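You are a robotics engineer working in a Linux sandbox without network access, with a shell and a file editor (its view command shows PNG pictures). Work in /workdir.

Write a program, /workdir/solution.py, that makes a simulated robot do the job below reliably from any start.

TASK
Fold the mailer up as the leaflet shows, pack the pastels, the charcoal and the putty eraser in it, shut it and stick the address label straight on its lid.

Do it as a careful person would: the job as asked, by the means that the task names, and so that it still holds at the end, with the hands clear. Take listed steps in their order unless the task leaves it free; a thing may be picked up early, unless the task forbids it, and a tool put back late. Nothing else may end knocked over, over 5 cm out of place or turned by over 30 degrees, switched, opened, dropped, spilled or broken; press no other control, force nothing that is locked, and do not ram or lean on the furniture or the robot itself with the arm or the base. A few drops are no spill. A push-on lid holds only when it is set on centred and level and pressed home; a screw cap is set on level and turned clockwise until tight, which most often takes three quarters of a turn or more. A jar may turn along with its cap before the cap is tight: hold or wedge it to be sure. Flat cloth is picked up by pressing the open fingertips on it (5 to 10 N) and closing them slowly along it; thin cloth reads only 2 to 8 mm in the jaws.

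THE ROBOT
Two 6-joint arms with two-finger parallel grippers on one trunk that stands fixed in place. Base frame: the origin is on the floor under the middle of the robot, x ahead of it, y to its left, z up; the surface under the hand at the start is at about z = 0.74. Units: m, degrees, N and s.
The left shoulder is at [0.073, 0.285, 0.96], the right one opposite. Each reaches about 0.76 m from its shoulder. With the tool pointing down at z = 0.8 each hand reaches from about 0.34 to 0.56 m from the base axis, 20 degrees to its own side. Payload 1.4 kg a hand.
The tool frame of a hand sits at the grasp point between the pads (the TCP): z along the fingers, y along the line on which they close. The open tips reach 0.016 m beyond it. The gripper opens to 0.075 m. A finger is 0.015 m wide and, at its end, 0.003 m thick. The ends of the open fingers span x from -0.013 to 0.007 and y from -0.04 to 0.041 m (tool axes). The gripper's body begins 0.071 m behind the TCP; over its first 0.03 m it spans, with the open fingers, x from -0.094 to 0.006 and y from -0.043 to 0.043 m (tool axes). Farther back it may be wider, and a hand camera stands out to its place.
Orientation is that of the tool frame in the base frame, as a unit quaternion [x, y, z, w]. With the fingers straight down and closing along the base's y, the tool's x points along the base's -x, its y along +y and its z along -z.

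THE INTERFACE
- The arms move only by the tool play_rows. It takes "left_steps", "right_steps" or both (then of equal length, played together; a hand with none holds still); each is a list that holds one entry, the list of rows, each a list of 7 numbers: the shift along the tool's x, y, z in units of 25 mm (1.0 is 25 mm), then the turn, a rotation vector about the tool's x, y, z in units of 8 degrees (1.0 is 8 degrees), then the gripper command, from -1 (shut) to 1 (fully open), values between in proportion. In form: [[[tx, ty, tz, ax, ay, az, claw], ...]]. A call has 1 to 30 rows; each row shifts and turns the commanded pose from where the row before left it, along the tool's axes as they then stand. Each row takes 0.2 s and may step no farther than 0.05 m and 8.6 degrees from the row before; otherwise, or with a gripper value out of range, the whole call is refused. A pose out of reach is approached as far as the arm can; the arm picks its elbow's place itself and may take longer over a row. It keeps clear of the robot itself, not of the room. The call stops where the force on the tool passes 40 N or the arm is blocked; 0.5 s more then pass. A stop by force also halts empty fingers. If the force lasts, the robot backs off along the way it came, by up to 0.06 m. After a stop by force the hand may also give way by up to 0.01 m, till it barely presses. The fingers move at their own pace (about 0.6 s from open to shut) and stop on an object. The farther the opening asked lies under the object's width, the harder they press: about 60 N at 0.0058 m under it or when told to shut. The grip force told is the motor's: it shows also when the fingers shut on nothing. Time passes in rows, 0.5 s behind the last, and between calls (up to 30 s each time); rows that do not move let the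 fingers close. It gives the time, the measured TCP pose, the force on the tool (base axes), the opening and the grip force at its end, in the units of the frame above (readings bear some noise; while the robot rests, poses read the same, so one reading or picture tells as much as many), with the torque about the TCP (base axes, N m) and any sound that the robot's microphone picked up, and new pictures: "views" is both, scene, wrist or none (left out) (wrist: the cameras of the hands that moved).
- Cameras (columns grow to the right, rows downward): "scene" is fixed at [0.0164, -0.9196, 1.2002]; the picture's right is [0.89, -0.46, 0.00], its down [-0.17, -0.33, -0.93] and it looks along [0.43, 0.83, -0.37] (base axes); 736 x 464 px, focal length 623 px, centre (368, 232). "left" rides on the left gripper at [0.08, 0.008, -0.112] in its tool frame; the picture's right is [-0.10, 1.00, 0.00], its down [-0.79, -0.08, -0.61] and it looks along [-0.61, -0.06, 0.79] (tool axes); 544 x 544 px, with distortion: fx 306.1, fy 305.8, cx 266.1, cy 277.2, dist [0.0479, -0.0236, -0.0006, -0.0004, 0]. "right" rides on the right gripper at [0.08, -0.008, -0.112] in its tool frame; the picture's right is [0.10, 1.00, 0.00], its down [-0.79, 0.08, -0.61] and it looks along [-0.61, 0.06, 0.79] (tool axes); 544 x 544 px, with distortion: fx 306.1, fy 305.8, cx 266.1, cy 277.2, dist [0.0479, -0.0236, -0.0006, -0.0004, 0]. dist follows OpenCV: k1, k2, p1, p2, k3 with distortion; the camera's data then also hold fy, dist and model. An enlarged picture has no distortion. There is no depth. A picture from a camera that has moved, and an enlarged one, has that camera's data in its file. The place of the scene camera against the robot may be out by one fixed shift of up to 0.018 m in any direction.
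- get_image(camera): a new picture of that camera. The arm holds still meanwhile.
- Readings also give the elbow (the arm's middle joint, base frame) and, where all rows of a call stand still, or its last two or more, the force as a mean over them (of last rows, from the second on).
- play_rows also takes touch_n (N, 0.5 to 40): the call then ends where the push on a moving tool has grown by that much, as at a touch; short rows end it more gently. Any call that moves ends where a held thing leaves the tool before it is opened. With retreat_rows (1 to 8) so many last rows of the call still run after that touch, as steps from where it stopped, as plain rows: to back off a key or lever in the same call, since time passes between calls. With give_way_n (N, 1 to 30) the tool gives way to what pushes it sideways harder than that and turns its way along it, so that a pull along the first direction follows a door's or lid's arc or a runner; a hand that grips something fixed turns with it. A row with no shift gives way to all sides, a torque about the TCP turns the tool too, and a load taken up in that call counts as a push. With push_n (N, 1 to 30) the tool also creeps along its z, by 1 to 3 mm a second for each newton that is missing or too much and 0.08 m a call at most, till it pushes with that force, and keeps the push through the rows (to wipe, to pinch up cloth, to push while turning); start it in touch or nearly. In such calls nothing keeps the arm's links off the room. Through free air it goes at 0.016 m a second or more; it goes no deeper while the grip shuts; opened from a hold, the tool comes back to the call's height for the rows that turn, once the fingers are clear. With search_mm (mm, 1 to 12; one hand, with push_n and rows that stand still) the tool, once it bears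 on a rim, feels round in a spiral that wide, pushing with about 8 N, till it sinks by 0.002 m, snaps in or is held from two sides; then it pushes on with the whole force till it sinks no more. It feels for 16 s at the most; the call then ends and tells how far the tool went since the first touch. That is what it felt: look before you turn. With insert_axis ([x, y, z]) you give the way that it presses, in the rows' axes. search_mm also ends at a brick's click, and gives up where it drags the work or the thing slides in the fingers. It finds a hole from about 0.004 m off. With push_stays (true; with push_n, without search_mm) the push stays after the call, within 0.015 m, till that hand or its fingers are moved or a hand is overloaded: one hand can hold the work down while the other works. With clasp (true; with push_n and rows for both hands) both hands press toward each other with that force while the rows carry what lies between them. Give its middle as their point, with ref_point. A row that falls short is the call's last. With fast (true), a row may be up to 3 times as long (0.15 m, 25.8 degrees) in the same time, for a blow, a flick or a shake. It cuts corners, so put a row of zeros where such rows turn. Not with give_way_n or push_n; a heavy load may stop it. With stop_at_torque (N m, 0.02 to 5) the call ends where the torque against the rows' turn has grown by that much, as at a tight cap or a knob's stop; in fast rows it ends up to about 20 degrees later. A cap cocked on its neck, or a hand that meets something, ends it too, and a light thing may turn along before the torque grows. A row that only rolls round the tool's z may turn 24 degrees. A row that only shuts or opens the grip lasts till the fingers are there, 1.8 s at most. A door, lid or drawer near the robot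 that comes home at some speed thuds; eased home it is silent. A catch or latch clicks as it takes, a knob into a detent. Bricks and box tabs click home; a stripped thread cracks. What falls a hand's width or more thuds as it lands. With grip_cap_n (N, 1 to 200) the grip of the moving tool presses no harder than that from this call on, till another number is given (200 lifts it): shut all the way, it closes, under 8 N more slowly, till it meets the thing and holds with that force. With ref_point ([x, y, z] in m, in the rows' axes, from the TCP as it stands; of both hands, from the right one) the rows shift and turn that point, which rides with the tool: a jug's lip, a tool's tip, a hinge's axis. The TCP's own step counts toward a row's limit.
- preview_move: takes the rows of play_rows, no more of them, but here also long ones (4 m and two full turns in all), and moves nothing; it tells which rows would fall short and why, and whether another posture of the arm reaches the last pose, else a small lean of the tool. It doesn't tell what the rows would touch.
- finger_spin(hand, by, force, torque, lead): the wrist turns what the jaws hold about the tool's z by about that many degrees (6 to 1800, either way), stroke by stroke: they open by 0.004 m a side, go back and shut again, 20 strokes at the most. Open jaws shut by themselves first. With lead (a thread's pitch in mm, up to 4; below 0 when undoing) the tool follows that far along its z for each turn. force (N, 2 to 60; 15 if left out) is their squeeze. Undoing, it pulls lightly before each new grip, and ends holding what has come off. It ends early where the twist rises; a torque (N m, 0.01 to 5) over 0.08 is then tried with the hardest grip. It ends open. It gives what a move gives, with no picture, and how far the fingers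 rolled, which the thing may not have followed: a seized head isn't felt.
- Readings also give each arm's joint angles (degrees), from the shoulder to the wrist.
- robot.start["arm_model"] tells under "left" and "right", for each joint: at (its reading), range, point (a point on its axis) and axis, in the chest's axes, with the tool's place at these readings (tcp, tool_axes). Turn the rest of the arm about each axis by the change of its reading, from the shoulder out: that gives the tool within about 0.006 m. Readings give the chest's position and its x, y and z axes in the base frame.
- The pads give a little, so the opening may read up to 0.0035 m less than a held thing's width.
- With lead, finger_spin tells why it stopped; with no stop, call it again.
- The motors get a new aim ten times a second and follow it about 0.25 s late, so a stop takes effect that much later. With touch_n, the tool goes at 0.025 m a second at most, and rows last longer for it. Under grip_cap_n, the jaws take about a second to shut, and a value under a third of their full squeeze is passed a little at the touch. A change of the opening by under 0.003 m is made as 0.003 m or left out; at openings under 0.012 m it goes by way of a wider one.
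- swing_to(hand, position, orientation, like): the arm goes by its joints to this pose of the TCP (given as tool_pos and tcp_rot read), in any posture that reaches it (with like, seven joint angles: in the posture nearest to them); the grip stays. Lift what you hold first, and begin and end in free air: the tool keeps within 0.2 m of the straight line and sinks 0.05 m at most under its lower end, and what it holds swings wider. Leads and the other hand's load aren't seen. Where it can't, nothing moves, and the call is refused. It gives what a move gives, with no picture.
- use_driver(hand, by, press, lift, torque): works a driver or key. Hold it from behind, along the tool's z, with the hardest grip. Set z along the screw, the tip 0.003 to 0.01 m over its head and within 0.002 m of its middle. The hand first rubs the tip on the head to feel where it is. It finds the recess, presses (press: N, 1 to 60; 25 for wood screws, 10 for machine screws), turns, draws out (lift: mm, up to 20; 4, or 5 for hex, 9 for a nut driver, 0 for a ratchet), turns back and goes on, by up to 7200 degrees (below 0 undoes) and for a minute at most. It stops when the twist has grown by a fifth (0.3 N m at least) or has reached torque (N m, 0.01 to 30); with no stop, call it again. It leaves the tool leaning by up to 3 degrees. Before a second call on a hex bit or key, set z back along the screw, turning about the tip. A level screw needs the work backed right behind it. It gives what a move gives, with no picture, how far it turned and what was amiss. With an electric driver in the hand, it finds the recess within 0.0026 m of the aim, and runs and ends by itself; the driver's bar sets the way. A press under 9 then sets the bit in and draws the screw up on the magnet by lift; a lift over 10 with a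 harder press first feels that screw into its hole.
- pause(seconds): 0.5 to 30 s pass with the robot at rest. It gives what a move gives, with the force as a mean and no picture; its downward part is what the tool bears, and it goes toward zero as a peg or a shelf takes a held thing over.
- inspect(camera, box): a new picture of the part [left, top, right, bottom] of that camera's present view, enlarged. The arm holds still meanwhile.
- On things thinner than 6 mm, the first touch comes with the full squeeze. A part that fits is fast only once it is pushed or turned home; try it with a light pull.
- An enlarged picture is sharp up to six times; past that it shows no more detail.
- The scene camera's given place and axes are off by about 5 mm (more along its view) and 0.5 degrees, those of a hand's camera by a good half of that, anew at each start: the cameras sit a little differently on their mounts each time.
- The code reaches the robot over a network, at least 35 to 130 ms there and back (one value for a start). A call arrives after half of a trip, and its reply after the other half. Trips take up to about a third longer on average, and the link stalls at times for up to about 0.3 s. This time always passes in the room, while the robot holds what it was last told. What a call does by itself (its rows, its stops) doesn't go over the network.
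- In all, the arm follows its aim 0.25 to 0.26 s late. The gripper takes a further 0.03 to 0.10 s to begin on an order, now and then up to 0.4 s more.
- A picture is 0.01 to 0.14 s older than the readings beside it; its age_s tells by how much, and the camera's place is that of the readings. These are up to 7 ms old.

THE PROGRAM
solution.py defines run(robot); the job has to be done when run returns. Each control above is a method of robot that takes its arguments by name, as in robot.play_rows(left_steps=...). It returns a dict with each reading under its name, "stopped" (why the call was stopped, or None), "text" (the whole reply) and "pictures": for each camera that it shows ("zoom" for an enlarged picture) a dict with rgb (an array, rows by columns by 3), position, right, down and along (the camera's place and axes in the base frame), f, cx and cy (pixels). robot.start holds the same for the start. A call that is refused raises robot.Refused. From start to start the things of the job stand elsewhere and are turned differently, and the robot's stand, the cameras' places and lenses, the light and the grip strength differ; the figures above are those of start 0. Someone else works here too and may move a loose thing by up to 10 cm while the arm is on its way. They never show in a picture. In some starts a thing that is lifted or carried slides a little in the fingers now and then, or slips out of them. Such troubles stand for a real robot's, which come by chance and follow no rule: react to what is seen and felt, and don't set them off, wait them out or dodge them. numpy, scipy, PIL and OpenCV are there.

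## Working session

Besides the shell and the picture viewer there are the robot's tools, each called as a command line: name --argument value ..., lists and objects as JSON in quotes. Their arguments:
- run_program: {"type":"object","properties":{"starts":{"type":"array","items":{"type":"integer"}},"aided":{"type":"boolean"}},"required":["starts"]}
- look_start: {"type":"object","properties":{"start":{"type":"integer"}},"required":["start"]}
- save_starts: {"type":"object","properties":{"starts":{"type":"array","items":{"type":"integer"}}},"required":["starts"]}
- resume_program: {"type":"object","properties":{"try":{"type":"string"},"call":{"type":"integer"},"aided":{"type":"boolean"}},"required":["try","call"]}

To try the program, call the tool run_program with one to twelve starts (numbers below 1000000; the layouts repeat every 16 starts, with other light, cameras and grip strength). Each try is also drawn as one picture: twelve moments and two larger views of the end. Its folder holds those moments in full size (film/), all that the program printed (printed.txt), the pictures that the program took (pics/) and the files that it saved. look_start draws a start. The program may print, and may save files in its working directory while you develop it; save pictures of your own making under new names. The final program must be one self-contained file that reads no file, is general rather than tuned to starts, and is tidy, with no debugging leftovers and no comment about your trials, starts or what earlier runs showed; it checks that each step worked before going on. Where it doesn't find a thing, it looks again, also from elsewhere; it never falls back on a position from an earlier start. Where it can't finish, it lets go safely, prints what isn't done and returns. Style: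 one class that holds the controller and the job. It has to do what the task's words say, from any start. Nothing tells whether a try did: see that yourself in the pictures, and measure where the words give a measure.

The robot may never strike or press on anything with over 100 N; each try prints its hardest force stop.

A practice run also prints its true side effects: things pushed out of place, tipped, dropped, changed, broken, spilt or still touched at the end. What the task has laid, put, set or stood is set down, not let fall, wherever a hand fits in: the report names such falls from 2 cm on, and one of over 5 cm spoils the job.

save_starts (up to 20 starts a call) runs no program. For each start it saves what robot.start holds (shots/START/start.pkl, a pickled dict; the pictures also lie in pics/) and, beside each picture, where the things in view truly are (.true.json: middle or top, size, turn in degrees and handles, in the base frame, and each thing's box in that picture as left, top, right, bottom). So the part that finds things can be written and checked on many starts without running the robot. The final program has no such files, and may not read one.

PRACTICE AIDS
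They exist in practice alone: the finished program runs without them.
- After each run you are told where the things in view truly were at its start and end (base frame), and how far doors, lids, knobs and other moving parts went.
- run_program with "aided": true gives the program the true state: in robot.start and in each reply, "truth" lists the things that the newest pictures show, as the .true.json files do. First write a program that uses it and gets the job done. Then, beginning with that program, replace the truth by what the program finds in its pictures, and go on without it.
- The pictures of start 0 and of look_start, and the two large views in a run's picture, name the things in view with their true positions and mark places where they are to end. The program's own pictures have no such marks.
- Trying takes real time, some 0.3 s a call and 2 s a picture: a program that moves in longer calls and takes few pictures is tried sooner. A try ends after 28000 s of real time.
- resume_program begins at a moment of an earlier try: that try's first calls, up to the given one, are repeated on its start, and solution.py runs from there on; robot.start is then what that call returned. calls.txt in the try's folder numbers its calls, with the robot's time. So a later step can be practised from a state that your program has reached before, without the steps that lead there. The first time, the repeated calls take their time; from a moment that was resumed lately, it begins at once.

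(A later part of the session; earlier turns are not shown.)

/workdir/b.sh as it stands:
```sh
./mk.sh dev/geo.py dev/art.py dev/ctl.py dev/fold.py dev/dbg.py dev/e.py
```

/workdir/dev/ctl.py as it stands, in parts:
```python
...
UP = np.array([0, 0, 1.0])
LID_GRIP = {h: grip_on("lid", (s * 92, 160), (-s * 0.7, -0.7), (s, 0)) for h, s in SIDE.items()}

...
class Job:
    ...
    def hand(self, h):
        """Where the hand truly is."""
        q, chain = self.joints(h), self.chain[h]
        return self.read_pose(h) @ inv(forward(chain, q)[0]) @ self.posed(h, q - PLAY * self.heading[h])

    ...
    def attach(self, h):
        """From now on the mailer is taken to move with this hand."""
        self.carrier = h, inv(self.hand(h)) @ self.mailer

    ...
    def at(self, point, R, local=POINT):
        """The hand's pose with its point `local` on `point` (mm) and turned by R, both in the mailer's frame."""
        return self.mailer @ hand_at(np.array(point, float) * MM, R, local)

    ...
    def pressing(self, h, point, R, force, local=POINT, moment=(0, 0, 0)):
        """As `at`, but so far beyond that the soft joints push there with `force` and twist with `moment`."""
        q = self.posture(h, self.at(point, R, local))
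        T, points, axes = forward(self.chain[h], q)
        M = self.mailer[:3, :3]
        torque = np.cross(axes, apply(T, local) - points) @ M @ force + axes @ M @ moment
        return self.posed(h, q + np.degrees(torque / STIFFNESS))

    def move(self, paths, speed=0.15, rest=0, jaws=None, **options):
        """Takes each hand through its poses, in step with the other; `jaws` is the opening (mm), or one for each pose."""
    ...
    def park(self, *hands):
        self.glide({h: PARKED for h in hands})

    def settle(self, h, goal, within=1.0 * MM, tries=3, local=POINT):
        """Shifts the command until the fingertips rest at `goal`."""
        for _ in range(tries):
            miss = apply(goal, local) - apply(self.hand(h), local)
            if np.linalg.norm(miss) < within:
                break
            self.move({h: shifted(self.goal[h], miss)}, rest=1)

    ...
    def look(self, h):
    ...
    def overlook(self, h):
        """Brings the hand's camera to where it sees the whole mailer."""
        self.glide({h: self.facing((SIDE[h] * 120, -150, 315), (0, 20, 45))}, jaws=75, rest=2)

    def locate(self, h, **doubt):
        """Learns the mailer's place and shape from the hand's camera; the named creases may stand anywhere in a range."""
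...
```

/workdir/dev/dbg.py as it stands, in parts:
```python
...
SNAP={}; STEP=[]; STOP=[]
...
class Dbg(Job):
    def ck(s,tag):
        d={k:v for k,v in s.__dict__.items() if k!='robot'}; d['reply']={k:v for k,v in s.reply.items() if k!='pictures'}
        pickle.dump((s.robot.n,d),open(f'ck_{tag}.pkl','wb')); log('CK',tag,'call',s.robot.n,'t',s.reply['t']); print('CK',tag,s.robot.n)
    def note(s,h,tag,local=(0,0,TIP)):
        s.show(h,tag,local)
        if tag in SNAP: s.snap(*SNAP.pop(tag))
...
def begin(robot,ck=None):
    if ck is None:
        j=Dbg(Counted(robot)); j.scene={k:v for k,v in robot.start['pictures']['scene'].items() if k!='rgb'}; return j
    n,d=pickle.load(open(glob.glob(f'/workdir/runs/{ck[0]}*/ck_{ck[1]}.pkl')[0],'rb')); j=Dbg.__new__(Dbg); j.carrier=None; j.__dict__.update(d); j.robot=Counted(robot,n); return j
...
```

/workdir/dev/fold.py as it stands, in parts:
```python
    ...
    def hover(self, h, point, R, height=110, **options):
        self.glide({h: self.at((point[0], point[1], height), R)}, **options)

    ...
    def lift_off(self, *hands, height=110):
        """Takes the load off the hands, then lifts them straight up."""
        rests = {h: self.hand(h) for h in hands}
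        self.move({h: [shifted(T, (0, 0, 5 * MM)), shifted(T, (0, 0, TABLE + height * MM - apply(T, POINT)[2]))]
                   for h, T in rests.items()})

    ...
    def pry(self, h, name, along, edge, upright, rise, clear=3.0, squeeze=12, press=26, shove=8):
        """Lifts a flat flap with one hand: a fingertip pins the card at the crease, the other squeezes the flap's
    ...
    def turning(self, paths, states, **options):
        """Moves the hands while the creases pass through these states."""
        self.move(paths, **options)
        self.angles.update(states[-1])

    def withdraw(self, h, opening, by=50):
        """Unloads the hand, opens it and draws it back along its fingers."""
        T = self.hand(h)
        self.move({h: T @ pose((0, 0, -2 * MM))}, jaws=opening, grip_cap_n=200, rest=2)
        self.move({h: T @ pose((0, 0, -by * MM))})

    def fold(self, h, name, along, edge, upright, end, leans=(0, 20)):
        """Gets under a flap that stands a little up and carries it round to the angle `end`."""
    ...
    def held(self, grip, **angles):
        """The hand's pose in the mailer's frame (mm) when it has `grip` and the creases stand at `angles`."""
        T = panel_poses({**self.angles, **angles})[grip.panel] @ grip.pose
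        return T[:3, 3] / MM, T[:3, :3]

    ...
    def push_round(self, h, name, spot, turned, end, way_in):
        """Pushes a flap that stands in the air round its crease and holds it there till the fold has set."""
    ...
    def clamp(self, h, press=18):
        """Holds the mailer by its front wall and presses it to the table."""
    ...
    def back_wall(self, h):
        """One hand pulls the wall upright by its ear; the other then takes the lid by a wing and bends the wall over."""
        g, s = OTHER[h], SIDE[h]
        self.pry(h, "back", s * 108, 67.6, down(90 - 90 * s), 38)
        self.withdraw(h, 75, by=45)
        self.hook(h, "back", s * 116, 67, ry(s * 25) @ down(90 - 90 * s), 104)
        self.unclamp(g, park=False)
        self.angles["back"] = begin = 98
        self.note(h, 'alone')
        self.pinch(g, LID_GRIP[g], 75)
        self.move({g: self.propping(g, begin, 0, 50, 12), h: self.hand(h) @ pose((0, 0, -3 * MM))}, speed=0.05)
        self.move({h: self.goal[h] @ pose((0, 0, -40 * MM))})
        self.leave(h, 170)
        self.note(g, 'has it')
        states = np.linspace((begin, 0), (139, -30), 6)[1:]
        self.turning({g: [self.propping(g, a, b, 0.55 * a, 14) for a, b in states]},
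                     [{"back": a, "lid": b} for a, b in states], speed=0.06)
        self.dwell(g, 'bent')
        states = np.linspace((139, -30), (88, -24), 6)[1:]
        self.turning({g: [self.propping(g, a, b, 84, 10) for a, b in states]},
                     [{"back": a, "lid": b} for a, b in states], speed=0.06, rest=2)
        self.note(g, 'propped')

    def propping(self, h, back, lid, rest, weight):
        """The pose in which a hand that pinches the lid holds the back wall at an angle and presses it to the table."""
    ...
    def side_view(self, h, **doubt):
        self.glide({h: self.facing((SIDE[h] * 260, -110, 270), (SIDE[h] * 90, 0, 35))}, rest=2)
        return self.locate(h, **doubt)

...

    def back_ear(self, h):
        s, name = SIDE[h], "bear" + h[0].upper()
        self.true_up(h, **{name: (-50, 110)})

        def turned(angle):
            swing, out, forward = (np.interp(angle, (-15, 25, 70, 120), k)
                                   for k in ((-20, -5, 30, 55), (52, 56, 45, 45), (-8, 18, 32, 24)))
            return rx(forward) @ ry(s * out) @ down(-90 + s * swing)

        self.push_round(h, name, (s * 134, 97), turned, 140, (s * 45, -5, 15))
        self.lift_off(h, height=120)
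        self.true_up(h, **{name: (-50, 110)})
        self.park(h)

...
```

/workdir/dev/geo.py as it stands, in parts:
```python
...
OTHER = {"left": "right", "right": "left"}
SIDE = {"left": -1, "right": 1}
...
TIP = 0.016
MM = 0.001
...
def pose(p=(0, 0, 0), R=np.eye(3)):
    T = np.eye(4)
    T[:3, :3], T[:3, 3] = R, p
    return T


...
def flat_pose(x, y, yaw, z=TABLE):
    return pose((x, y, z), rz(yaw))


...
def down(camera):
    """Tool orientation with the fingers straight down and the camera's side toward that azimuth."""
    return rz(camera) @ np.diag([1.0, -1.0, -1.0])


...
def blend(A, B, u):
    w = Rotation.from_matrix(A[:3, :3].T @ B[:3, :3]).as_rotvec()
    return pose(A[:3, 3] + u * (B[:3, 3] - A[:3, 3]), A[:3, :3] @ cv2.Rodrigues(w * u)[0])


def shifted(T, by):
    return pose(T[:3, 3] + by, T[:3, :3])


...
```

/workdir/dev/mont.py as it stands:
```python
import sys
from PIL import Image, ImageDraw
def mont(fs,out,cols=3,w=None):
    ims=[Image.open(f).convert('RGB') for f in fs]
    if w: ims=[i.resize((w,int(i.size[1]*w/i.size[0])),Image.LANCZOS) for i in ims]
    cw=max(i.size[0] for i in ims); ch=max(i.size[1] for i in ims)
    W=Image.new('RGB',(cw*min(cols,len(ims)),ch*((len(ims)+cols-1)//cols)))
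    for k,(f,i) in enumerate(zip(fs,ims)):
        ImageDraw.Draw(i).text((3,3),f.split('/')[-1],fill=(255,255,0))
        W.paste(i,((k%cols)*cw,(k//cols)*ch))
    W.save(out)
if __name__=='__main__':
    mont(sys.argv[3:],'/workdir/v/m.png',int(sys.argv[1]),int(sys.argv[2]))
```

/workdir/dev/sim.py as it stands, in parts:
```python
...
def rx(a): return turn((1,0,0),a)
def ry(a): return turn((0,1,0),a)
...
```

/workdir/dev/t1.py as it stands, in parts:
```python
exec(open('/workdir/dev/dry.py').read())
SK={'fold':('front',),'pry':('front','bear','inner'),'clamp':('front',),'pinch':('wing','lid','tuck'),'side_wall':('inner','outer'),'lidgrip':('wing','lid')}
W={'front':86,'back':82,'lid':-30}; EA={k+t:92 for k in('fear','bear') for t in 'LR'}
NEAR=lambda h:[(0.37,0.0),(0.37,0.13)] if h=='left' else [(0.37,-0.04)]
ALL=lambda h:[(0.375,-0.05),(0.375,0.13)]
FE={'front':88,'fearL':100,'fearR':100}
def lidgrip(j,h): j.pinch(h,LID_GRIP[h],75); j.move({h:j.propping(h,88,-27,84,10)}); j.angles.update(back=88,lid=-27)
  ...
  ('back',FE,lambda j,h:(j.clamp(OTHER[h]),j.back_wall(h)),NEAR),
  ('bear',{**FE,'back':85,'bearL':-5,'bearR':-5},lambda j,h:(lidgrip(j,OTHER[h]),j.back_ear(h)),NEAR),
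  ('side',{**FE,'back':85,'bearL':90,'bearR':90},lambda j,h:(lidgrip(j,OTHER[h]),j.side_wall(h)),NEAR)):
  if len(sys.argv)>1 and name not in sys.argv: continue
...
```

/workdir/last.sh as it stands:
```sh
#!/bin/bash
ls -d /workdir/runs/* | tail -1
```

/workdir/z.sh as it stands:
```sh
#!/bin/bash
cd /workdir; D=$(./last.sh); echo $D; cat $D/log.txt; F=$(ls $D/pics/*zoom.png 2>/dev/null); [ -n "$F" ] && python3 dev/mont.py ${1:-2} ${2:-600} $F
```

```bash
cd /workdir && ./z.sh 2 500
```

```text
/workdir/runs/044_start13
151 SEE l 0.88/355 mv -4.3,-9.4,-1.1 err 1,3,-1 bearL=-9 back=85 lid=-23
154 SEE l 0.91/383 mv 0.2,11.6,-0.5 err 1,4,-0 bearL=-9 back=92 lid=-32
157 SEE l 0.89/325 mv -0.0,-7.3,0.5 err 1,3,-1 bearL=-9 back=88 lid=-28
159 behind l p -133.1,89.0,41.1 d 4,4,-3 F -0,-1,1 g0 back=88 bearL=-10 lid=-27 outerL=0 wingL=-1
160 st0 l p -132.8,74.1,38.0 d 1,4,1 F -1,5,-3 g0 bearL=-3
161 st1 l p -136.7,64.4,39.5 d 1,5,-0 F -1,4,-2 g0 M(0.353,0.045,0.743,-88.0,t1) bearL=-1 lid=-28 wingR=3
162 snap 
163 st2 l p -137.5,55.4,39.5 d 1,4,0 F -1,3,-3 g0 M(0.35,0.043,0.744,-87.0,t1) back=89 bearL=5 wingR=4
164 st3 l p -136.4,49.7,38.9 d 1,3,1 F -1,3,-2 g0 M(0.348,0.042,0.745,-86.0,t2) bearL=9 lid=-29 wingR=5
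165 snap 
166 st4 l p -136.1,44.6,40.8 d 2,2,0 F -2,3,-2 g0 M(0.346,0.041,0.746,-85.0,t2) bearL=10 wingR=6
167 st5 l p -132.4,38.5,43.5 d 1,2,-2 F -2,3,-2 g0 M(0.343,0.039,0.747,-83.0,t3) back=90 bearL=12 lid=-30 wingR=8
168 snap 
169 st6 l p -127.2,32.0,42.9 d 1,2,-1 F -2,3,-2 g0 M(0.34,0.036,0.748,-82.0,t4) back=90 bearL=14 lid=-31 wingR=10
170 st7 l p -121.4,26.8,43.0 d 1,3,-1 F -2,3,-3 g0 M(0.335,0.032,0.75,-79.0,t5) lid=-32 outerR=5 wingL=6 wingR=14
171 snap bearL=14
172 st8 l p -118.4,26.8,43.0 d 3,3,-0 F -3,2,-3 g0 M(0.33,0.028,0.753,-76.0,t7) bearL=8 lid=-33 outerR=6 wingL=14 wingR=17
173 st9 l p -114.2,27.6,44.4 d 3,2,-0 F -8,-1,-1 g0 M(0.328,0.026,0.753,-75.0,t6) back=92 bearR=-12 wingL=21
EXC Unfinished('stop') ['exp:1255', 'back_ear:1111', 'push_round:995', 'turning:1202']
```

View /workdir/v/m.png

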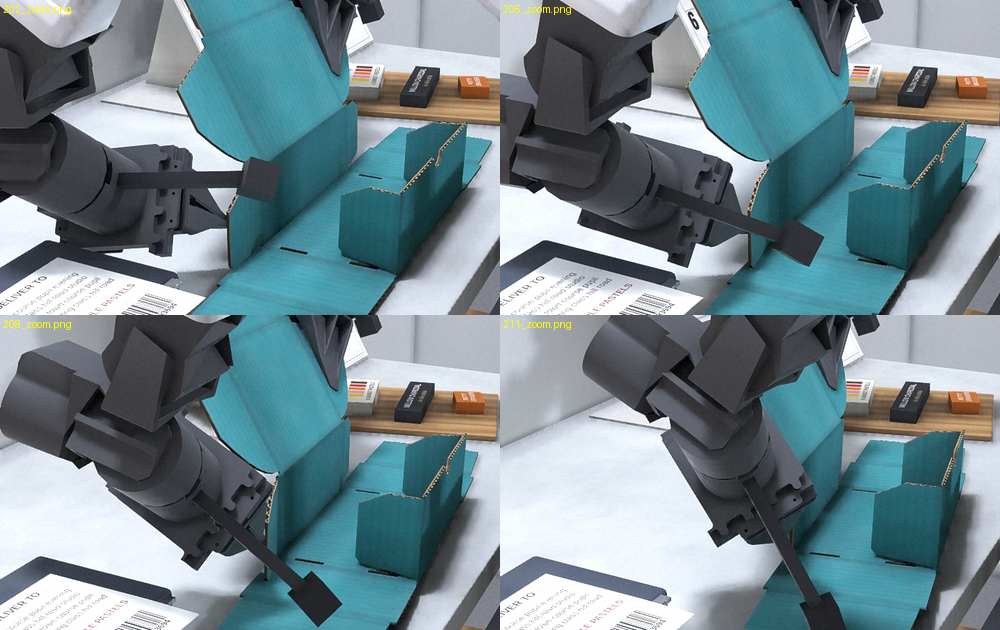

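```bash
cd /workdir
cat > dev/r2.py <<'E'
import mujoco, numpy as np, sys
def model(mu,ear):
    def fing(s):
        pts=[(0,0),(2,0),(5,24),(8.2,36),(20.6,66),(26,80),(0,80)]
        out=''
        for k,hull in enumerate(([pts[0],pts[1],pts[2],(0,24)],[(0,24),pts[2],pts[3],(0,36)],[(0,36),pts[3],pts[4],pts[5],pts[6]])):
            out+=f'<mesh name="f{s}{k}" vertex="'+' '.join(f'{s*x/1e3} {y} {z/1e3}' for x,z in hull for y in(-.007,.007))+'"/>'
        return out
    g=lambda s:''.join(f'<geom type="mesh" mesh="f{s}{k}" contype="2" conaffinity="1" friction="{mu}" priority="1" mass="0.03"/>' for k in range(3))
    box=lambda L,n:f'<geom name="{n}" type="box" size="{L/2} .056 .0015" pos="{L/2} 0 0" mass="{L*.06}" contype="1" conaffinity="6"/>'
    j=lambda n,r:f'<joint name="{n}" axis="0 -1 0" damping="0.004" armature="1e-5" frictionloss="0.004" range="{r}"/>'
    return mujoco.MjModel.from_xml_string(f'''<mujoco><option timestep="0.001" cone="elliptic" impratio="5" integrator="implicitfast" noslip_iterations="2"/><default><geom solref="0.004 1" friction="0.4"/></default><asset>{fing(1)}{fing(-1)}</asset><worldbody>
    <geom type="plane" size="1 1 .1" contype="4" conaffinity="3"/><geom type="box" size=".095 .06 .0015" pos="0 0 .0015" contype="4" conaffinity="3"/>
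    <geom type="box" size=".0015 .05 .031" pos=".095 0 .036" contype="4" conaffinity="3"/>
    <body pos=".0983 0 .0015">{j('o','-5 95')}{box(.071,'o')}<body pos=".071 0 0">{j('t','-20 100')}{box(.0067,'t')}<body pos=".0067 0 0">{j('i','-20 100')}{box(.068,'i')}</body></body></body>
    <body gravcomp="1"><joint type="slide" axis="1 0 0" damping="30" frictionloss="1" armature="1"/><joint type="slide" axis="0 0 1" damping="80" frictionloss="1.5" armature="1"/><joint axis="0 1 0" damping="3" armature=".05"/><inertial pos="0 0 0" mass=".1" diaginertia="1e-4 1e-4 1e-4"/>
    <body gravcomp="1"><joint type="slide" axis="-1 0 0" damping="100" armature="1"/>{g(-1)}</body><body gravcomp="1"><joint type="slide" axis="1 0 0" damping="100" armature="1"/>{g(1)}</body></body></worldbody></mujoco>''')
def run(W,mu=0.5,err=(0,0),begin=15,k=1.0,ear=0,show=False,T=0.7):
    "W rows: B tip x,z, lean, gap, Fx, Fz (feed-forward)"
    m=model(mu,ear); d=mujoco.MjData(m); K=k*0.058*np.array([.118,.112,.112]); rest=np.array([0,0,begin],float); top=np.array([0,0,2.2*begin]); d.qpos[2]=np.radians(begin)
    def cmd(w):
        a=np.radians(w[2]); return np.array([(w[0]+err[0]+w[3]/2*np.cos(a)+w[4]/.3)/1e3,(w[1]+err[1]-w[3]/2*np.sin(a)+w[5]/1.5)/1e3,a,w[3]/2e3,w[3]/2e3])
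    d.qpos[3:]=cmd(W[0]); S=np.array([300,1500,100,2e4,2e4]); out=[]; deep=99
    for a,b in zip(W,W[1:]):
        n=int(T*1000)
        for i in range(n+250):
            if i%10==0: c=cmd(a+(b-a)*min(1,i/n))
            th=np.degrees(d.qpos[:3]); rest=np.maximum(rest,0.6*(th-12))
            d.qfrc_applied[:3]=-K*(th-rest); d.qfrc_applied[3:]=S*(c-d.qpos[3:]); d.qfrc_applied[6:]=np.clip(d.qfrc_applied[6:],-40,40); mujoco.mj_step(m,d)
        q=d.qpos; an=q[5]; B=np.array([q[3]-q[6]*np.cos(an),q[4]+q[6]*np.sin(an)])*1e3; loc=(d.xmat[3].reshape(3,3).T@(np.array([B[0],0,B[1]])/1e3-d.xpos[3]))*1e3
        F=S[:2]*(c[:2]-q[3:5]); out.append([*th,68-loc[0],-loc[2]-1.5,*B,*F])
        if show: print('  o%.0f t%.0f i%.0f depth%.0f off%.0f  B %.0f,%.0f F %.1f,%.1f'%tuple(out[-1]),b[:4])
    return np.array(out)
def tipat(o,t,i,depth,off=2):
    a=np.radians(np.cumsum([o,t,i])); p=np.array([98.3,1.5])+sum(L*np.array([np.cos(x),np.sin(x)]) for L,x in zip((71,6.7,68-depth),a))
    return p+(1.5+off)*np.array([np.sin(a[2]),-np.cos(a[2])])
E
cat > dev/r3.py <<'E'
exec(open('/workdir/dev/r2.py').read())
np.set_printoptions(precision=0,suppress=True,linewidth=200)
W=np.array([(250,3,5,0,0,0),(232,5,12,0,-2,0),(214,16,25,0,-2,0),(200,40,35,0,-2,1),(180,66,35,0,-2,1),(155,90,30,0,-2,1),(125,104,25,0,-2.5,0),
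 (100,104,25,20,-2,-1),(78,92,25,68,-1,-3),(56,74,25,62,0,-3),(50,52,14,52,0,-3),(62,30,2,38,0,-2),(78,20,0,22,0,0),(92,20,0,6,0,0)],float)
run(W,show=True)
for kw in (dict(mu=0.3),dict(mu=1.0),dict(err=(5,0)),dict(err=(-5,0)),dict(err=(0,4)),dict(k=1.4),dict(k=0.7)):
    r=run(W,**kw); print(kw,'depth',r[:,3],'end',r[-1,:3])
E
time python3 dev/r3.py
```

```text
  o-0 t0 i16 depth4 off14  B 242,5 F -5.0,0.5 [232.   5.  12.   0.]
  o2 t12 i27 depth28 off21  B 221,16 F -4.0,0.5 [214.  16.  25.   0.]
  o14 t12 i27 depth36 off10  B 202,40 F -2.6,1.3 [200.  40.  35.   0.]
  o28 t12 i25 depth37 off2  B 183,66 F -2.8,1.5 [180.  66.  35.   0.]
  o47 t11 i24 depth37 off2  B 158,89 F -2.8,1.8 [155.  90.  30.   0.]
  o65 t12 i25 depth37 off1  B 127,103 F -3.1,1.8 [125. 104.  25.   0.]
  o75 t17 i27 depth38 off1  B 105,105 F -3.4,-2.0 [100. 104.  25.  20.]
  o79 t38 i34 depth38 off-0  B 83,93 F -2.5,-4.6 [78. 92. 25. 68.]
  o88 t54 i41 depth38 off-0  B 65,76 F -2.7,-6.4 [56. 74. 25. 62.]
  o78 t65 i61 depth14 off-0  B 58,54 F -2.4,-6.2 [50. 52. 14. 52.]
  o87 t71 i73 depth19 off-0  B 64,38 F -0.5,-13.4 [62. 30.  2. 38.]
  o87 t79 i82 depth27 off-1  B 80,36 F -0.6,-24.2 [78. 20.  0. 22.]
  o90 t98 i82 depth32 off-0  B 91,35 F -0.1,-23.0 [92. 20.  0.  6.]
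{'mu': 0.3} depth [10. 18. 24. 37. 37. 35. 35. 35. 10. 13. 19. 28. 32.] end [ 90. 101.  79.]
{'mu': 1.0} depth [ 4.  9. 24. 25. 26. 26. 26. 26. 26. 26. 19. 27. 30.] end [ 90.  78. 103.]
{'err': (5, 0)} depth [ 3. 18. 24. 31. 31. 32. 32. 32. 32. 15. 15. 16. 17.] end [90. 87. 94.]
{'err': (-5, 0)} depth [ 4. 31. 37. 40. 40. 38. 38. 38. 37. 15. 19. 27. 32.] end [90. 91. 89.]
{'err': (0, 4)} depth [ 2. 26. 33. 35. 34. 33. 32. 32. 32. 15. 19. 28. 32.] end [90. 93. 87.]
{'k': 1.4} depth [ 4. 18. 24. 33. 33. 34. 34. 34. 34. 14. 17. 17. 18.] end [90. 88. 93.]
{'k': 0.7} depth [ 4. 31. 36. 37. 38. 38. 38. 38. 38. 14. 15. 16. 17.] end [90. 86. 94.]
real	0m2.676s
user	0m2.689s
sys	0m0.041s
```

```bash
cd /workdir && cat > dev/r3.py <<'E'
exec(open('/workdir/dev/r2.py').read())
np.set_printoptions(precision=0,suppress=True,linewidth=200)
W=np.array([(251,3,0,0,0,0),(232,4,6,0,-2,0),(215,14,18,0,-2,0),(202,38,32,0,-2,1),(182,65,35,0,-2,1),(157,90,30,0,-2.5,1),(127,105,25,0,-2.5,1),
 (102,106,25,20,-2.5,-1),(80,94,25,66,-1.5,-4),(62,77,25,58,-1,-5),(56,58,14,49,0,-5),(64,40,4,38,0,-4),(78,28,0,23,0,-2),(92,25,0,4,0,0)],float)
run(W,show=True)
for kw in (dict(mu=0.3),dict(mu=1.0),dict(err=(6,0)),dict(err=(-6,0)),dict(err=(0,4)),dict(err=(0,-4)),dict(k=1.4),dict(k=0.7),dict(begin=9),dict(begin=9,mu=0.3,err=(4,1))):
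    r=run(W,**kw); print(kw,'depth',r[:,3],'end',r[-1,:3],'omin',r[6:,0].min().round())
E
time python3 dev/r3.py
```

```text
  o-0 t-0 i16 depth2 off15  B 244,4 F -5.5,0.4 [232.   4.   6.   0.]
  o-0 t8 i25 depth16 off19  B 230,15 F -6.5,-1.1 [215.  14.  18.   0.]
  o3 t20 i30 depth24 off7  B 208,38 F -3.9,0.2 [202.  38.  32.   0.]
  o24 t18 i25 depth34 off2  B 185,65 F -3.0,1.4 [182.  65.  35.   0.]
  o43 t18 i25 depth34 off2  B 158,90 F -2.9,1.4 [157.  90.  30.   0.]
  o61 t19 i25 depth33 off1  B 129,104 F -2.9,1.7 [127. 105.  25.   0.]
  o71 t22 i28 depth33 off1  B 105,107 F -3.3,-2.1 [102. 106.  25.  20.]
  o75 t41 i35 depth33 off-0  B 84,94 F -2.6,-4.4 [80. 94. 25. 66.]
  o82 t55 i43 depth33 off-0  B 68,78 F -2.8,-5.9 [62. 77. 25. 58.]
  o76 t64 i60 depth19 off-0  B 64,59 F -2.3,-6.4 [56. 58. 14. 49.]
  o84 t71 i72 depth21 off-0  B 66,42 F -0.7,-6.7 [64. 40.  4. 38.]
  o88 t78 i83 depth27 off-0  B 79,36 F -0.3,-14.5 [78. 28.  0. 23.]
  o90 t91 i89 depth32 off-1  B 91,36 F -0.3,-17.0 [92. 25.  0.  4.]
{'mu': 0.3} depth [ 2. 28. 35. 37. 37. 34. 33. 33. 15. 18. 21. 27. 31.] end [90. 96. 85.] omin 68.0
{'mu': 1.0} depth [ 2.  7. 24. 25. 25. 26. 26. 26. 26. 26. 24. 26. 30.] end [ 90.  78. 102.] omin 65.0
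{'err': (6, 0)} depth [ 2. 16. 23. 29. 30. 30. 31. 31. 31. 20. 22. 22. 23.] end [90. 87. 93.] omin 66.0
{'err': (-6, 0)} depth [ 2. 29. 37. 39. 40. 36. 35. 35. 35. 21. 21. 27. 32.] end [90. 91. 90.] omin 76.0
{'err': (0, 4)} depth [ 1. 17. 24. 31. 31. 29. 29. 29. 29. 20. 24. 27. 31.] end [90. 89. 91.] omin 70.0
{'err': (0, -4)} depth [ 3. 15. 35. 37. 38. 38. 39. 39. 39. 17. 19. 27. 32.] end [90. 98. 82.] omin 74.0
{'k': 1.4} depth [ 2. 16. 23. 32. 33. 33. 33. 33. 33. 19. 22. 27. 31.] end [90. 90. 91.] omin 70.0
{'k': 0.7} depth [ 2. 29. 35. 37. 37. 35. 35. 35. 35. 18. 20. 27. 32.] end [90. 91. 89.] omin 75.0
{'begin': 9} depth [-1.  2. 35. 37. 37. 36. 36. 36. 36. 19. 21. 27. 32.] end [90. 91. 89.] omin 75.0
{'begin': 9, 'mu': 0.3, 'err': (4, 1)} depth [-1. 26. 34. 36. 35. 34. 34. 34. 16. 20. 22. 23. 24.] end [90. 89. 92.] omin 67.0
real	0m3.451s
user	0m3.475s
sys	0m0.044s
```

```bash
cd /workdir && python3 - <<'E'
s=open('dev/ctl.py').read()
s=s.replace("(s * 92, 160), (-s * 0.7, -0.7)","(s * 76, 184), (-s * 0.77, -0.64)")
s=s.replace("LID_GRIP = {","""# The way of the fingertip that rolls a side in: its place across the mailer and above the table (mm),
# the hand's lean, the opening (mm) and the push (N). The other finger backs the outer wall.
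ROLL = np.array([(251, 3, 0, 0, 0, 0), (232, 4, 6, 0, -2, 0), (215, 14, 18, 0, -2, 0), (202, 38, 32, 0, -2, 1),
                 (182, 65, 35, 0, -2, 1), (157, 90, 30, 0, -2.5, 1), (127, 105, 25, 0, -2.5, 1),
                 (102, 106, 25, 20, -2.5, -1), (80, 94, 25, 66, -1.5, -4), (62, 77, 25, 58, -1, -5),
                 (56, 58, 14, 49, 0, -5), (64, 40, 4, 38, 0, -4), (78, 32, 0, 23, 0, -2), (92, 32, 0, 0, 0, 0)], float)
LID_GRIP = {""")
open('dev/ctl.py','w').write(s)
s=open('dev/fold.py').read()
a=s.index("    def back_ear(self, h):")
s=s[:a]+'''    def back_ear(self, h, look):
        s, name = SIDE[h], "bear" + h[0].upper()

        def turned(angle):
            swing, out, forward = (np.interp(angle, (-15, 25, 70, 120), k)
                                   for k in ((-20, -5, 30, 55), (52, 56, 45, 45), (-8, 18, 32, 24)))
            return rx(forward) @ ry(s * out) @ down(-90 + s * swing)

        look(h, **{name: (-50, 110)})
        self.push_round(h, name, (s * 134, 97), turned, 140, (s * 45, -5, 15))
        self.lift_off(h, height=120)
        look(h, **{name: (-50, 110)})
        self.park(h)

    def free_lid(self, h):
        self.carrier = None
        T, out = self.hand(h), self.mailer[:3, 0] * SIDE[h]
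        self.move({h: T}, jaws=75, rest=3)
        upright = self.at(*self.held(LID_GRIP[h], back=88, lid=-8))
        self.move({h: [shifted(blend(T, pose(T[:3, 3], upright[:3, :3]), u), (out * 95 + 35 * UP) * MM * u) for u in (0.5, 1)]})
        self.note(h, 'freed')
        self.park(h)

    def side_wall(self, h):
        """Pries the inner wall's end up, rolls the side over the ears and pinches it home."""
        s, tag = SIDE[h], h[0].upper()
        names, y, upright = [part + tag for part in ("outer", "top", "inner")], -8, rx(20) @ down(-90)
        self.pry(h, names[2], -s * y, 68, upright, 42)
        self.withdraw(h, 75, by=30)
        self.hover(h, (s * 235, y), upright, height=100, jaws=0, rest=2)
        self.locate(h, **{names[2]: (0, 40)})
        start = self.at((s * ROLL[0, 0], y, ROLL[0, 1] + 3), upright)
        self.move({h: shifted(start, 30 * MM * UP)}, grip_cap_n=200)
        self.move({h: start}, speed=0.06, rest=1)
        self.settle(h, start, within=1.5 * MM, tries=2)
        self.note(h, 'behind')
        path = [self.pressing(h, (s * x, y, z + 2), ry(s * lean) @ upright, np.array([s * push, 0, lift]), (0, s * gap / 2 * MM, TIP))
                for x, z, lean, gap, push, lift in ROLL[1:]]
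        states = [dict(zip(names, k)) for k in ((0, 0, 16), (0, 8, 25), (3, 20, 30), (24, 18, 25), (43, 18, 25), (61, 19, 25), (71, 22, 28),
                                                (75, 41, 35), (82, 55, 43), (76, 64, 60), (84, 71, 72), (88, 78, 83), (90, 90, 90))]
        self.turning({h: path}, states, jaws=list(ROLL[1:, 3]), speed=0.04, rest=4)
        self.note(h, 'squeezed')
        self.withdraw(h, 30, by=80)
        self.note(h, 'let go')
        self.side_view(h)
        self.park(h)
'''
s=s.replace("(self.propping(g, a, b, 0.55 * a, 14)","(self.propping(g, a, b, 0.55 * a, 12)")
open('dev/fold.py','w').write(s)
s=open('dev/t1.py').read()
s=s.replace("j.back_ear(h)),NEAR","j.back_ear(h,j.true_up),j.free_lid(OTHER[h])),NEAR")
s=s.replace("('side',{**FE,'back':85,'bearL':90,'bearR':90},lambda j,h:(lidgrip(j,OTHER[h]),j.side_wall(h)),NEAR)","('side',{**FE,'back':83,'lid':-20,'bearL':90,'bearR':90},lambda j,h:(j.clamp(OTHER[h]),j.side_wall(h)),ALL),\n('bear2',{**FE,'back':85,'lid':-22,'bearL':-9,'bearR':-9},lambda j,h:(j.clamp(OTHER[h]),j.back_ear(h,j.side_view)),ALL)").replace("'pinch':('wing','lid','tuck')","'pinch':('lid',)").replace("'lidgrip':('wing','lid')","'lidgrip':('lid',)").replace("('inner','outer')","('inner','outer','top')")
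open('dev/t1.py','w').write(s)
E
python3 - <<'E'
exec(open('/workdir/dev/sim.py').read())
for s in(1,-1): print(s,(ry(s*20)@rx(20)@down(-90))[:,1])
E
python3 dev/t1.py back bear side bear2
```

```text
1 [-0.94  -0.     0.342]
-1 [-0.94  -0.    -0.342]
== back left
(0.37, 0.0)
   card -0 pry:324<back_wall l fearL
   card -3 withdraw:369<back_wall l fearL
   card 12 withdraw:370<back_wall l fearL
   card 3 hook:347<back_wall l bearL
   card -1 hook:349<back_wall l bearL
   card -2 hook:357<back_wall l bearL
   card -8 pinch:411<back_wall r tuck
   card -23 pinch:414<back_wall r wingR
   card -23 back_wall:491 r wingR
   card 9 lift_off:268<leave<back_wall l wingL
   card 7 park:156<leave<back_wall l wingL
   card -23 back_wall:496 r wingR
   card -23 back_wall:500 r wingR
(0.37, 0.13)
   card -0 pry:324<back_wall l fearL
   card -3 withdraw:369<back_wall l fearL
   card 12 withdraw:370<back_wall l fearL
   card 3 hook:347<back_wall l bearL
   card -1 hook:349<back_wall l bearL
   card -2 hook:357<back_wall l bearL
   card -8 pinch:411<back_wall r tuck
   card -23 pinch:414<back_wall r wingR
   card -23 back_wall:491 r wingR
   card 9 lift_off:268<leave<back_wall l wingL
   card 9 park:156<leave<back_wall l wingL
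   card -23 back_wall:496 r wingR
   card -23 back_wall:500 r wingR
== back right
(0.37, -0.04)
   card -0 pry:324<back_wall r fearR
   card -3 withdraw:369<back_wall r fearR
   card 12 withdraw:370<back_wall r fearR
   card 3 hook:347<back_wall r bearR
   card -1 hook:349<back_wall r bearR
   card -2 hook:357<back_wall r bearR
   card -3 pinch:411<back_wall l wingL
   card -23 pinch:414<back_wall l wingL
   card -23 back_wall:491 l wingL
   card 9 lift_off:268<leave<back_wall r wingR
   card 7 park:156<leave<back_wall r wingR
   card -23 back_wall:496 l wingL
   card -23 back_wall:500 l wingL
== bear left
(0.37, 0.0)
   card -23 pinch:414<lidgrip r wingR
   card -6 lidgrip:7 r wingR
   margin 5 lidgrip:7 r[ 14  61  49  83  40 -69]
   card -1 push_round:436<back_ear l bearL
   card -1 push_round:445<back_ear l bearL
(0.37, 0.13)
   card -23 pinch:414<lidgrip r wingR
   card -6 lidgrip:7 r wingR
   card -1 push_round:436<back_ear l bearL
   card -1 push_round:445<back_ear l bearL
== bear right
(0.37, -0.04)
   card -23 pinch:414<lidgrip l wingL
   card -6 lidgrip:7 l wingL
   card -1 push_round:436<back_ear r bearR
   card -1 push_round:445<back_ear r bearR
== side left
(0.375, -0.05)
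   card 8 pry:324<side_wall l fearL
   card -4 withdraw:369<side_wall l bearL
   card -8 withdraw:370<side_wall l fearL
   card -8 side_wall:583 l fearL
(0.375, 0.13)
   card 8 pry:324<side_wall l fearL
   card -4 withdraw:369<side_wall l bearL
   card -8 withdraw:370<side_wall l fearL
   card -8 side_wall:583 l fearL
== side right
(0.375, -0.05)
   card 8 pry:324<side_wall r fearR
   card -4 withdraw:369<side_wall r bearR
   card -8 withdraw:370<side_wall r fearR
   card -8 side_wall:583 r fearR
(0.375, 0.13)
   card 8 pry:324<side_wall r fearR
   card -4 withdraw:369<side_wall r bearR
   card -8 withdraw:370<side_wall r fearR
   card -8 side_wall:583 r fearR
== bear2 left
(0.375, -0.05)
   card -1 push_round:436<back_ear l bearL
   card -1 push_round:445<back_ear l bearL
(0.375, 0.13)
   margin 3 push_round:429<back_ear l[-19  74  47  85  43 -11]
   card -1 push_round:436<back_ear l bearL
   card -1 push_round:445<back_ear l bearL
== bear2 right
(0.375, -0.05)
   card -1 push_round:436<back_ear r bearR
   card -1 push_round:445<back_ear r bearR
(0.375, 0.13)
   card -1 push_round:436<back_ear r bearR
   card -1 push_round:445<back_ear r bearR
```

```bash
cd /workdir && sed -i 's/self.unclamp(g, park=False)/self.unclamp(g)/' dev/fold.py && cat > dev/e.py <<'E'
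def exp(robot):
    j=begin(robot,('041_start13','fears')); j.robot.truth=robot.start['truth']; j.home=flat_pose(0.367,0.04,-90)
    h,g='left','right'
    j.back_wall(h); j.ck('back'); j.attach(g)
    STEP[:]=[3]
    j.back_ear(h,j.true_up); j.ck('bear')
    j.free_lid(g); j.overlook(g); j.locate(g,back=(50,115),lid=(-50,20)); j.clamp(g); j.ck('clamp')
    STEP[:]=[0,1]
    for k in ('st7','st9','st11','squeezed'): SNAP[k]=((-0.1,0.0,0.06),0.11)
    j.side_wall(h); j.ck('side')
E
./b.sh; python3 dev/t1.py back | grep pinch:41[01]
```

```text
built
```

resume_program --try "041_start13" --call 115 --aided true

```text
start 13: the program ran to its end; ended at 533 s after 102 calls; force stops 1, the hardest at 41 N; side effects: kit mailer front is still touched; picture: runs/045_start13/film.png
truly, at the start (base frame, m): mailer middle [0.376, 0.023, 0.741], turned -99.0 degrees; pastels middle [0.502, -0.299, 0.757], turned -73.0 degrees; mailer inside top [0.38, 0.023, 0.743], turned -99.0 degrees; charcoal middle [0.429, -0.317, 0.756], turned -79.0 degrees; putty eraser middle [0.369, -0.342, 0.756], turned -68.0 degrees; label middle [0.398, 0.38, 0.815], turned -90.0 degrees; mailer front wall middle [0.283, 0.038, 0.741], turned to 0.0 degrees (shut 90.0, open 0.0); mailer right inner wall middle [0.343, -0.185, 0.741], turned to 0.0 degrees (shut 90.0, open 0.0); mailer right wall top middle [0.349, -0.147, 0.741], turned to 0.0 degrees (shut 90.0, open 0.0); mailer left front ear middle [0.303, 0.158, 0.741], turned to -0.0 degrees (shut 90.0, open 0.0); mailer right outer wall middle [0.355, -0.109, 0.741], turned to -0.0 degrees (shut 90.0, open 0.0); mailer right front ear middle [0.265, -0.082, 0.741], turned to -0.0 degrees (shut 90.0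, open 0.0); picking board middle [0.439, -0.315, 0.744], turned -76.0 degrees; mailer left outer wall middle [0.397, 0.156, 0.741], turned to -0.0 degrees (shut 90.0, open 0.0); mailer right back ear middle [0.449, -0.111, 0.741], turned to 0.0 degrees (shut 90.0, open 0.0); mailer left wall top middle [0.403, 0.194, 0.741], turned to 0.0 degrees (shut 90.0, open 0.0)
truly, at the end (base frame, m): mailer middle [0.366, 0.044, 0.742], turned -90.0 degrees; pastels middle [0.502, -0.299, 0.757], turned -73.0 degrees; mailer inside top [0.37, 0.044, 0.743], turned -90.0 degrees; charcoal middle [0.429, -0.317, 0.756], turned -79.0 degrees; putty eraser middle [0.369, -0.342, 0.756], turned -68.0 degrees; label middle [0.398, 0.38, 0.815], turned -90.0 degrees; mailer right front ear middle [0.333, -0.047, 0.776], turned to 98.6 degrees (shut 90.0, open 0.0); mailer front wall middle [0.307, 0.044, 0.777], turned to 88.9 degrees (shut 90.0, open 0.0); mailer right outer wall middle [0.366, -0.09, 0.742], turned to 0.1 degrees (shut 90.0, open 0.0); mailer right wall top middle [0.366, -0.129, 0.742], turned to 0.1 degrees (shut 90.0, open 0.0); mailer left front ear middle [0.333, 0.139, 0.776], turned to 89.4 degrees (shut 90.0, open 0.0); mailer right inner wall middle [0.366, -0.168, 0.742], turned to -0.0 degrees (shut 90.0, open 0.0); mailer right back ear middle [0.46, -0.078, 0.742], turned to 0.0 degrees (shut 90.0, open 0.0); mailer back wall middle [0.461, 0.044, 0.742], turned to -0.4 degrees (shut 90.0, open 0.0); mailer left inner wall middle [0.366, 0.16, 0.826], turned to 35.6 degrees (shut 90.0, open 0.0); mailer left outer wall middle [0.366, 0.165, 0.769], turned to 49.9 degrees (shut 90.0, open 0.0)
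truly, parts that move: mailer front wall turns from 90 (shut) to 0 (open) degrees: 0 at the start, 0 to 150.6 on the way, 88.9 at the end; mailer right inner wall turns from 90 (shut) to 0 (open) degrees: 0 at the start, 0 to 0 on the way, -0 at the end; mailer right wall top turns from 90 (shut) to 0 (open) degrees: 0 at the start, 0 to 0.1 on the way, 0.1 at the end; mailer left front ear turns from 90 (shut) to 0 (open) degrees: -0 at the start, -42.6 to 171.7 on the way, 89.4 at the end; mailer right outer wall turns from 90 (shut) to 0 (open) degrees: -0 at the start, -0 to 0.1 on the way, 0.1 at the end; mailer right front ear turns from 90 (shut) to 0 (open) degrees: -0 at the start, -42.6 to 164.2 on the way, 98.6 at the end; mailer left outer wall turns from 90 (shut) to 0 (open) degrees: -0 at the start, -0 to 90.7 on the way, 49.9 at the end; mailer right back ear turns from 90 (shut) to 0 (open) degrees: 0 at the start, 0 to 0 on the way, 0 at the end
CK back 150
CK bear 167
CK clamp 177
CK side 217
```

```bash
cd /workdir && ./z.sh 2 500
```

```text
/workdir/runs/045_start13
118 SEE l 0.89/132 mv 0.5,1.9,0.2 err 0,6,-0 
122 over l p -108.1,130.4,7.3 d 1,1,-3 F -2,-5,1 g73 
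123 down l p -107.6,128.0,-4.2 d 12,1,-18 F -2,-6,25 g73 
124 pinned l p -107.8,60.6,-1.6 d 9,-30,-12 F 1,6,25 g59 M(0.366,0.043,0.741,-90.0,t0) 
125 pried l p -108.8,59.9,-2.5 d 2,-40,-24 F -1,4,15 g56 
125 held l p -108.4,84.2,14.5 d 1,-37,-28 F -1,4,15 g56 
126 held l p -108.4,84.6,14.8 d 1,-38,-28 F -1,3,16 g56 
131 SEE l 0.88/279 mv 0.5,0.1,0.3 err 1,6,-1 back=0
136 behind l p -116.5,130.4,6.2 d 0,1,-3 F -0,-1,2 g0 M(0.365,0.044,0.742,-89.0,t0) 
137 hooked l p -125.1,21.0,22.6 d -7,-19,-22 F -4,2,11 g0 fearL=110
140 alone l p -125.0,21.3,23.8 d -7,-20,-23 F -3,2,11 g0 
142 astride r p 74.7,37.6,126.5 d 1,4,-1 F 1,-1,2 g75 
143 pinched r p 75.6,39.0,124.7 d 0,3,1 F 2,-3,0 g0 
147 has it r p 90.7,2.2,99.7 d 2,-2,-1 F 0,0,2 g0 fearL=103 front=87
148 bent r p 103.1,-60.8,58.8 d -3,6,4 F -1,4,-2 g0 
149 bent r p 101.8,-57.1,60.5 d -1,2,3 F -1,4,-2 g0 
150 propped r p 92.3,76.3,101.6 d -2,-1,1 F 1,-8,0 g0 
CK back call 150 t 394.7
152 SEE l 0.26/289 mv -23.7,-2.3,2.9 err -22,4,2 bearL=-44 front=82(87) back=110(-0) lid=-29(0)
   # 154 play_rows stopped in row 3 (left hand): the force on the tool passed its limit at 41 N (the readings are from after the stop); the commanded pose is now the measured one stopped in row 3 (left hand): the force on the tool passed its limit at 41 N (the readings are from after the stop); the commanded pose is now the measured one
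154 behind l p -159.4,81.1,52.6 d 0,0,0 F 0,-2,-1 g0 
155 st0 l p -135.6,46.7,37.3 d 2,5,3 F -1,4,-3 g0 
156 st1 l p -121.8,23.0,43.3 d -1,7,-1 F -1,4,-3 g0 
157 st2 l p -101.3,9.9,44.4 d -1,8,-1 F -0,3,-2 g0 
158 st3 l p -83.6,17.7,50.1 d 1,4,-2 F 1,-0,-3 g0 
159 st4 l p -67.1,32.7,54.1 d 1,6,-2 F -1,-3,3 g0 
160 st5 l p -63.2,42.5,56.0 d 1,5,-3 F -1,-3,2 g0 
160 miss -13 l p -63.2,42.5,56.0 d 1,5,-3 F -1,-3,2 g0 
160 bent l p -63.2,42.5,56.0 d 1,5,-3 F -1,-3,2 g0 
161 bent l p -63.6,42.8,56.0 d 1,4,-3 F -2,-3,2 g0 
163 let go l p -149.6,13.7,71.8 d 1,-7,-1 F 0,2,-2 g0 
166 SEE l 0.32/292 mv -26.2,-3.5,-0.5 err -25,3,-1 bearL=-42 back=106(-0) lid=-18(0)
CK bear call 167 t 443.6
169 freed r p 189.5,79.6,135.3 d -3,-0,3 F 1,6,0 g75 
172 SEE r 0.71/452 mv 1.0,1.1,0.1 err 2,7,-0 back=27(-0) lid=-41
174 astride r p 49.3,-62.8,49.0 d -4,1,-2 F 3,-3,1 g45 
175 pinched r p 49.1,-61.2,48.8 d -4,1,-1 F 4,-3,4 g3 M(0.365,0.045,0.742,-89.0,t0) front=90
177 clamped r p 49.0,-58.3,46.2 d 18,-13,-13 F 5,-1,24 g3 front=89
CK clamp call 177 t 463.2
180 SEE l 0.72/138 mv -6.4,3.9,0.3 err -0,6,-1 bearL=83(0)
184 over l p -246.8,-8.0,6.8 d 3,1,0 F 0,3,-3 g73 
185 down l p -249.8,-13.9,-1.8 d -3,-14,-7 F 1,-1,20 g72 
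186 pinned l p -176.6,-15.6,0.9 d 17,-13,-4 F -8,0,16 g65 
187 pried l p -174.7,-16.4,1.3 d 26,-6,-20 F -2,-0,24 g64 innerL=40
187 held l p -199.0,-9.4,23.0 d 23,-7,-24 F -2,-0,24 g64 
188 held l p -199.0,-9.3,23.1 d 23,-7,-24 F -1,0,23 g64 
192 SEE l 0.51/262 mv -0.0,-1.9,0.0 err -1,4,-1 innerL=15
195 behind l p -251.3,-7.7,6.2 d 1,3,-2 F 1,-3,2 g0 innerL=16
196 st0 l p -243.2,-6.2,6.5 d 17,-2,0 F -4,1,1 g0 topL=-1
197 st1 l p -239.2,-6.9,12.0 d 30,-2,5 F -9,-3,3 g0 innerL=20 topL=-0
198 st2 l p -204.5,-4.0,42.3 d 7,-7,1 F -2,1,3 g0 M(0.366,0.043,0.742,-90.0,t0) innerL=48 topL=12
199 st3 l p -186.5,-9.5,67.2 d 9,-2,3 F -1,0,-3 g0 innerL=44 outerL=18
200 st4 l p -155.5,-10.7,95.7 d 4,-0,0 F -3,1,-3 g0 innerL=41 outerL=41 topL=9
201 st5 l p -124.2,-10.4,110.6 d 3,1,0 F -2,1,-2 g0 innerL=38 outerL=61 topL=8
202 st6 l p -108.9,-13.4,107.7 d 1,2,-2 F -1,2,1 g20 innerL=41 outerL=72 topL=9
203 st7 l p -113.7,-15.9,80.8 d -1,3,-2 F -2,0,4 g66 innerL=38 outerL=90 topL=8
204 snap 
205 st8 l p -95.9,-15.1,64.4 d 0,1,-3 F -2,-3,4 g58 innerL=48 outerL=91 topL=48
206 st9 l p -85.0,-11.8,54.1 d -3,-2,-5 F -1,-4,3 g49 outerL=89 topL=70
207 snap 
208 st10 l p -82.8,-10.9,41.0 d -5,-2,-3 F -1,-2,2 g38 fearL=92 innerL=53 topL=87
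209 st11 l p -87.7,-10.1,35.6 d -5,-1,-3 F -2,-3,3 g23 fearL=90 innerL=61 outerL=89 topL=99
210 snap 
211 st12 l p -88.2,-10.2,35.8 d -5,1,-2 F -0,-1,4 g19 M(0.366,0.043,0.741,-90.0,t0) fearL=90 innerL=72 topL=92
211 squeezed l p -88.2,-10.2,35.8 d -5,1,-2 F -0,-1,4 g19 
212 snap 
214 let go l p -87.6,-34.2,110.8 d -3,-3,0 F -1,-1,-1 g30 M(0.366,0.043,0.742,-90.0,t0) innerL=36 outerL=50 topL=52
216 SEE l 0.44/337 mv -18.7,-1.7,-0.6 err -20,2,-1 innerL=90(36) topL=90(52) fearL=105(89) back=21(-0)
CK side call 217 t 533.1
```

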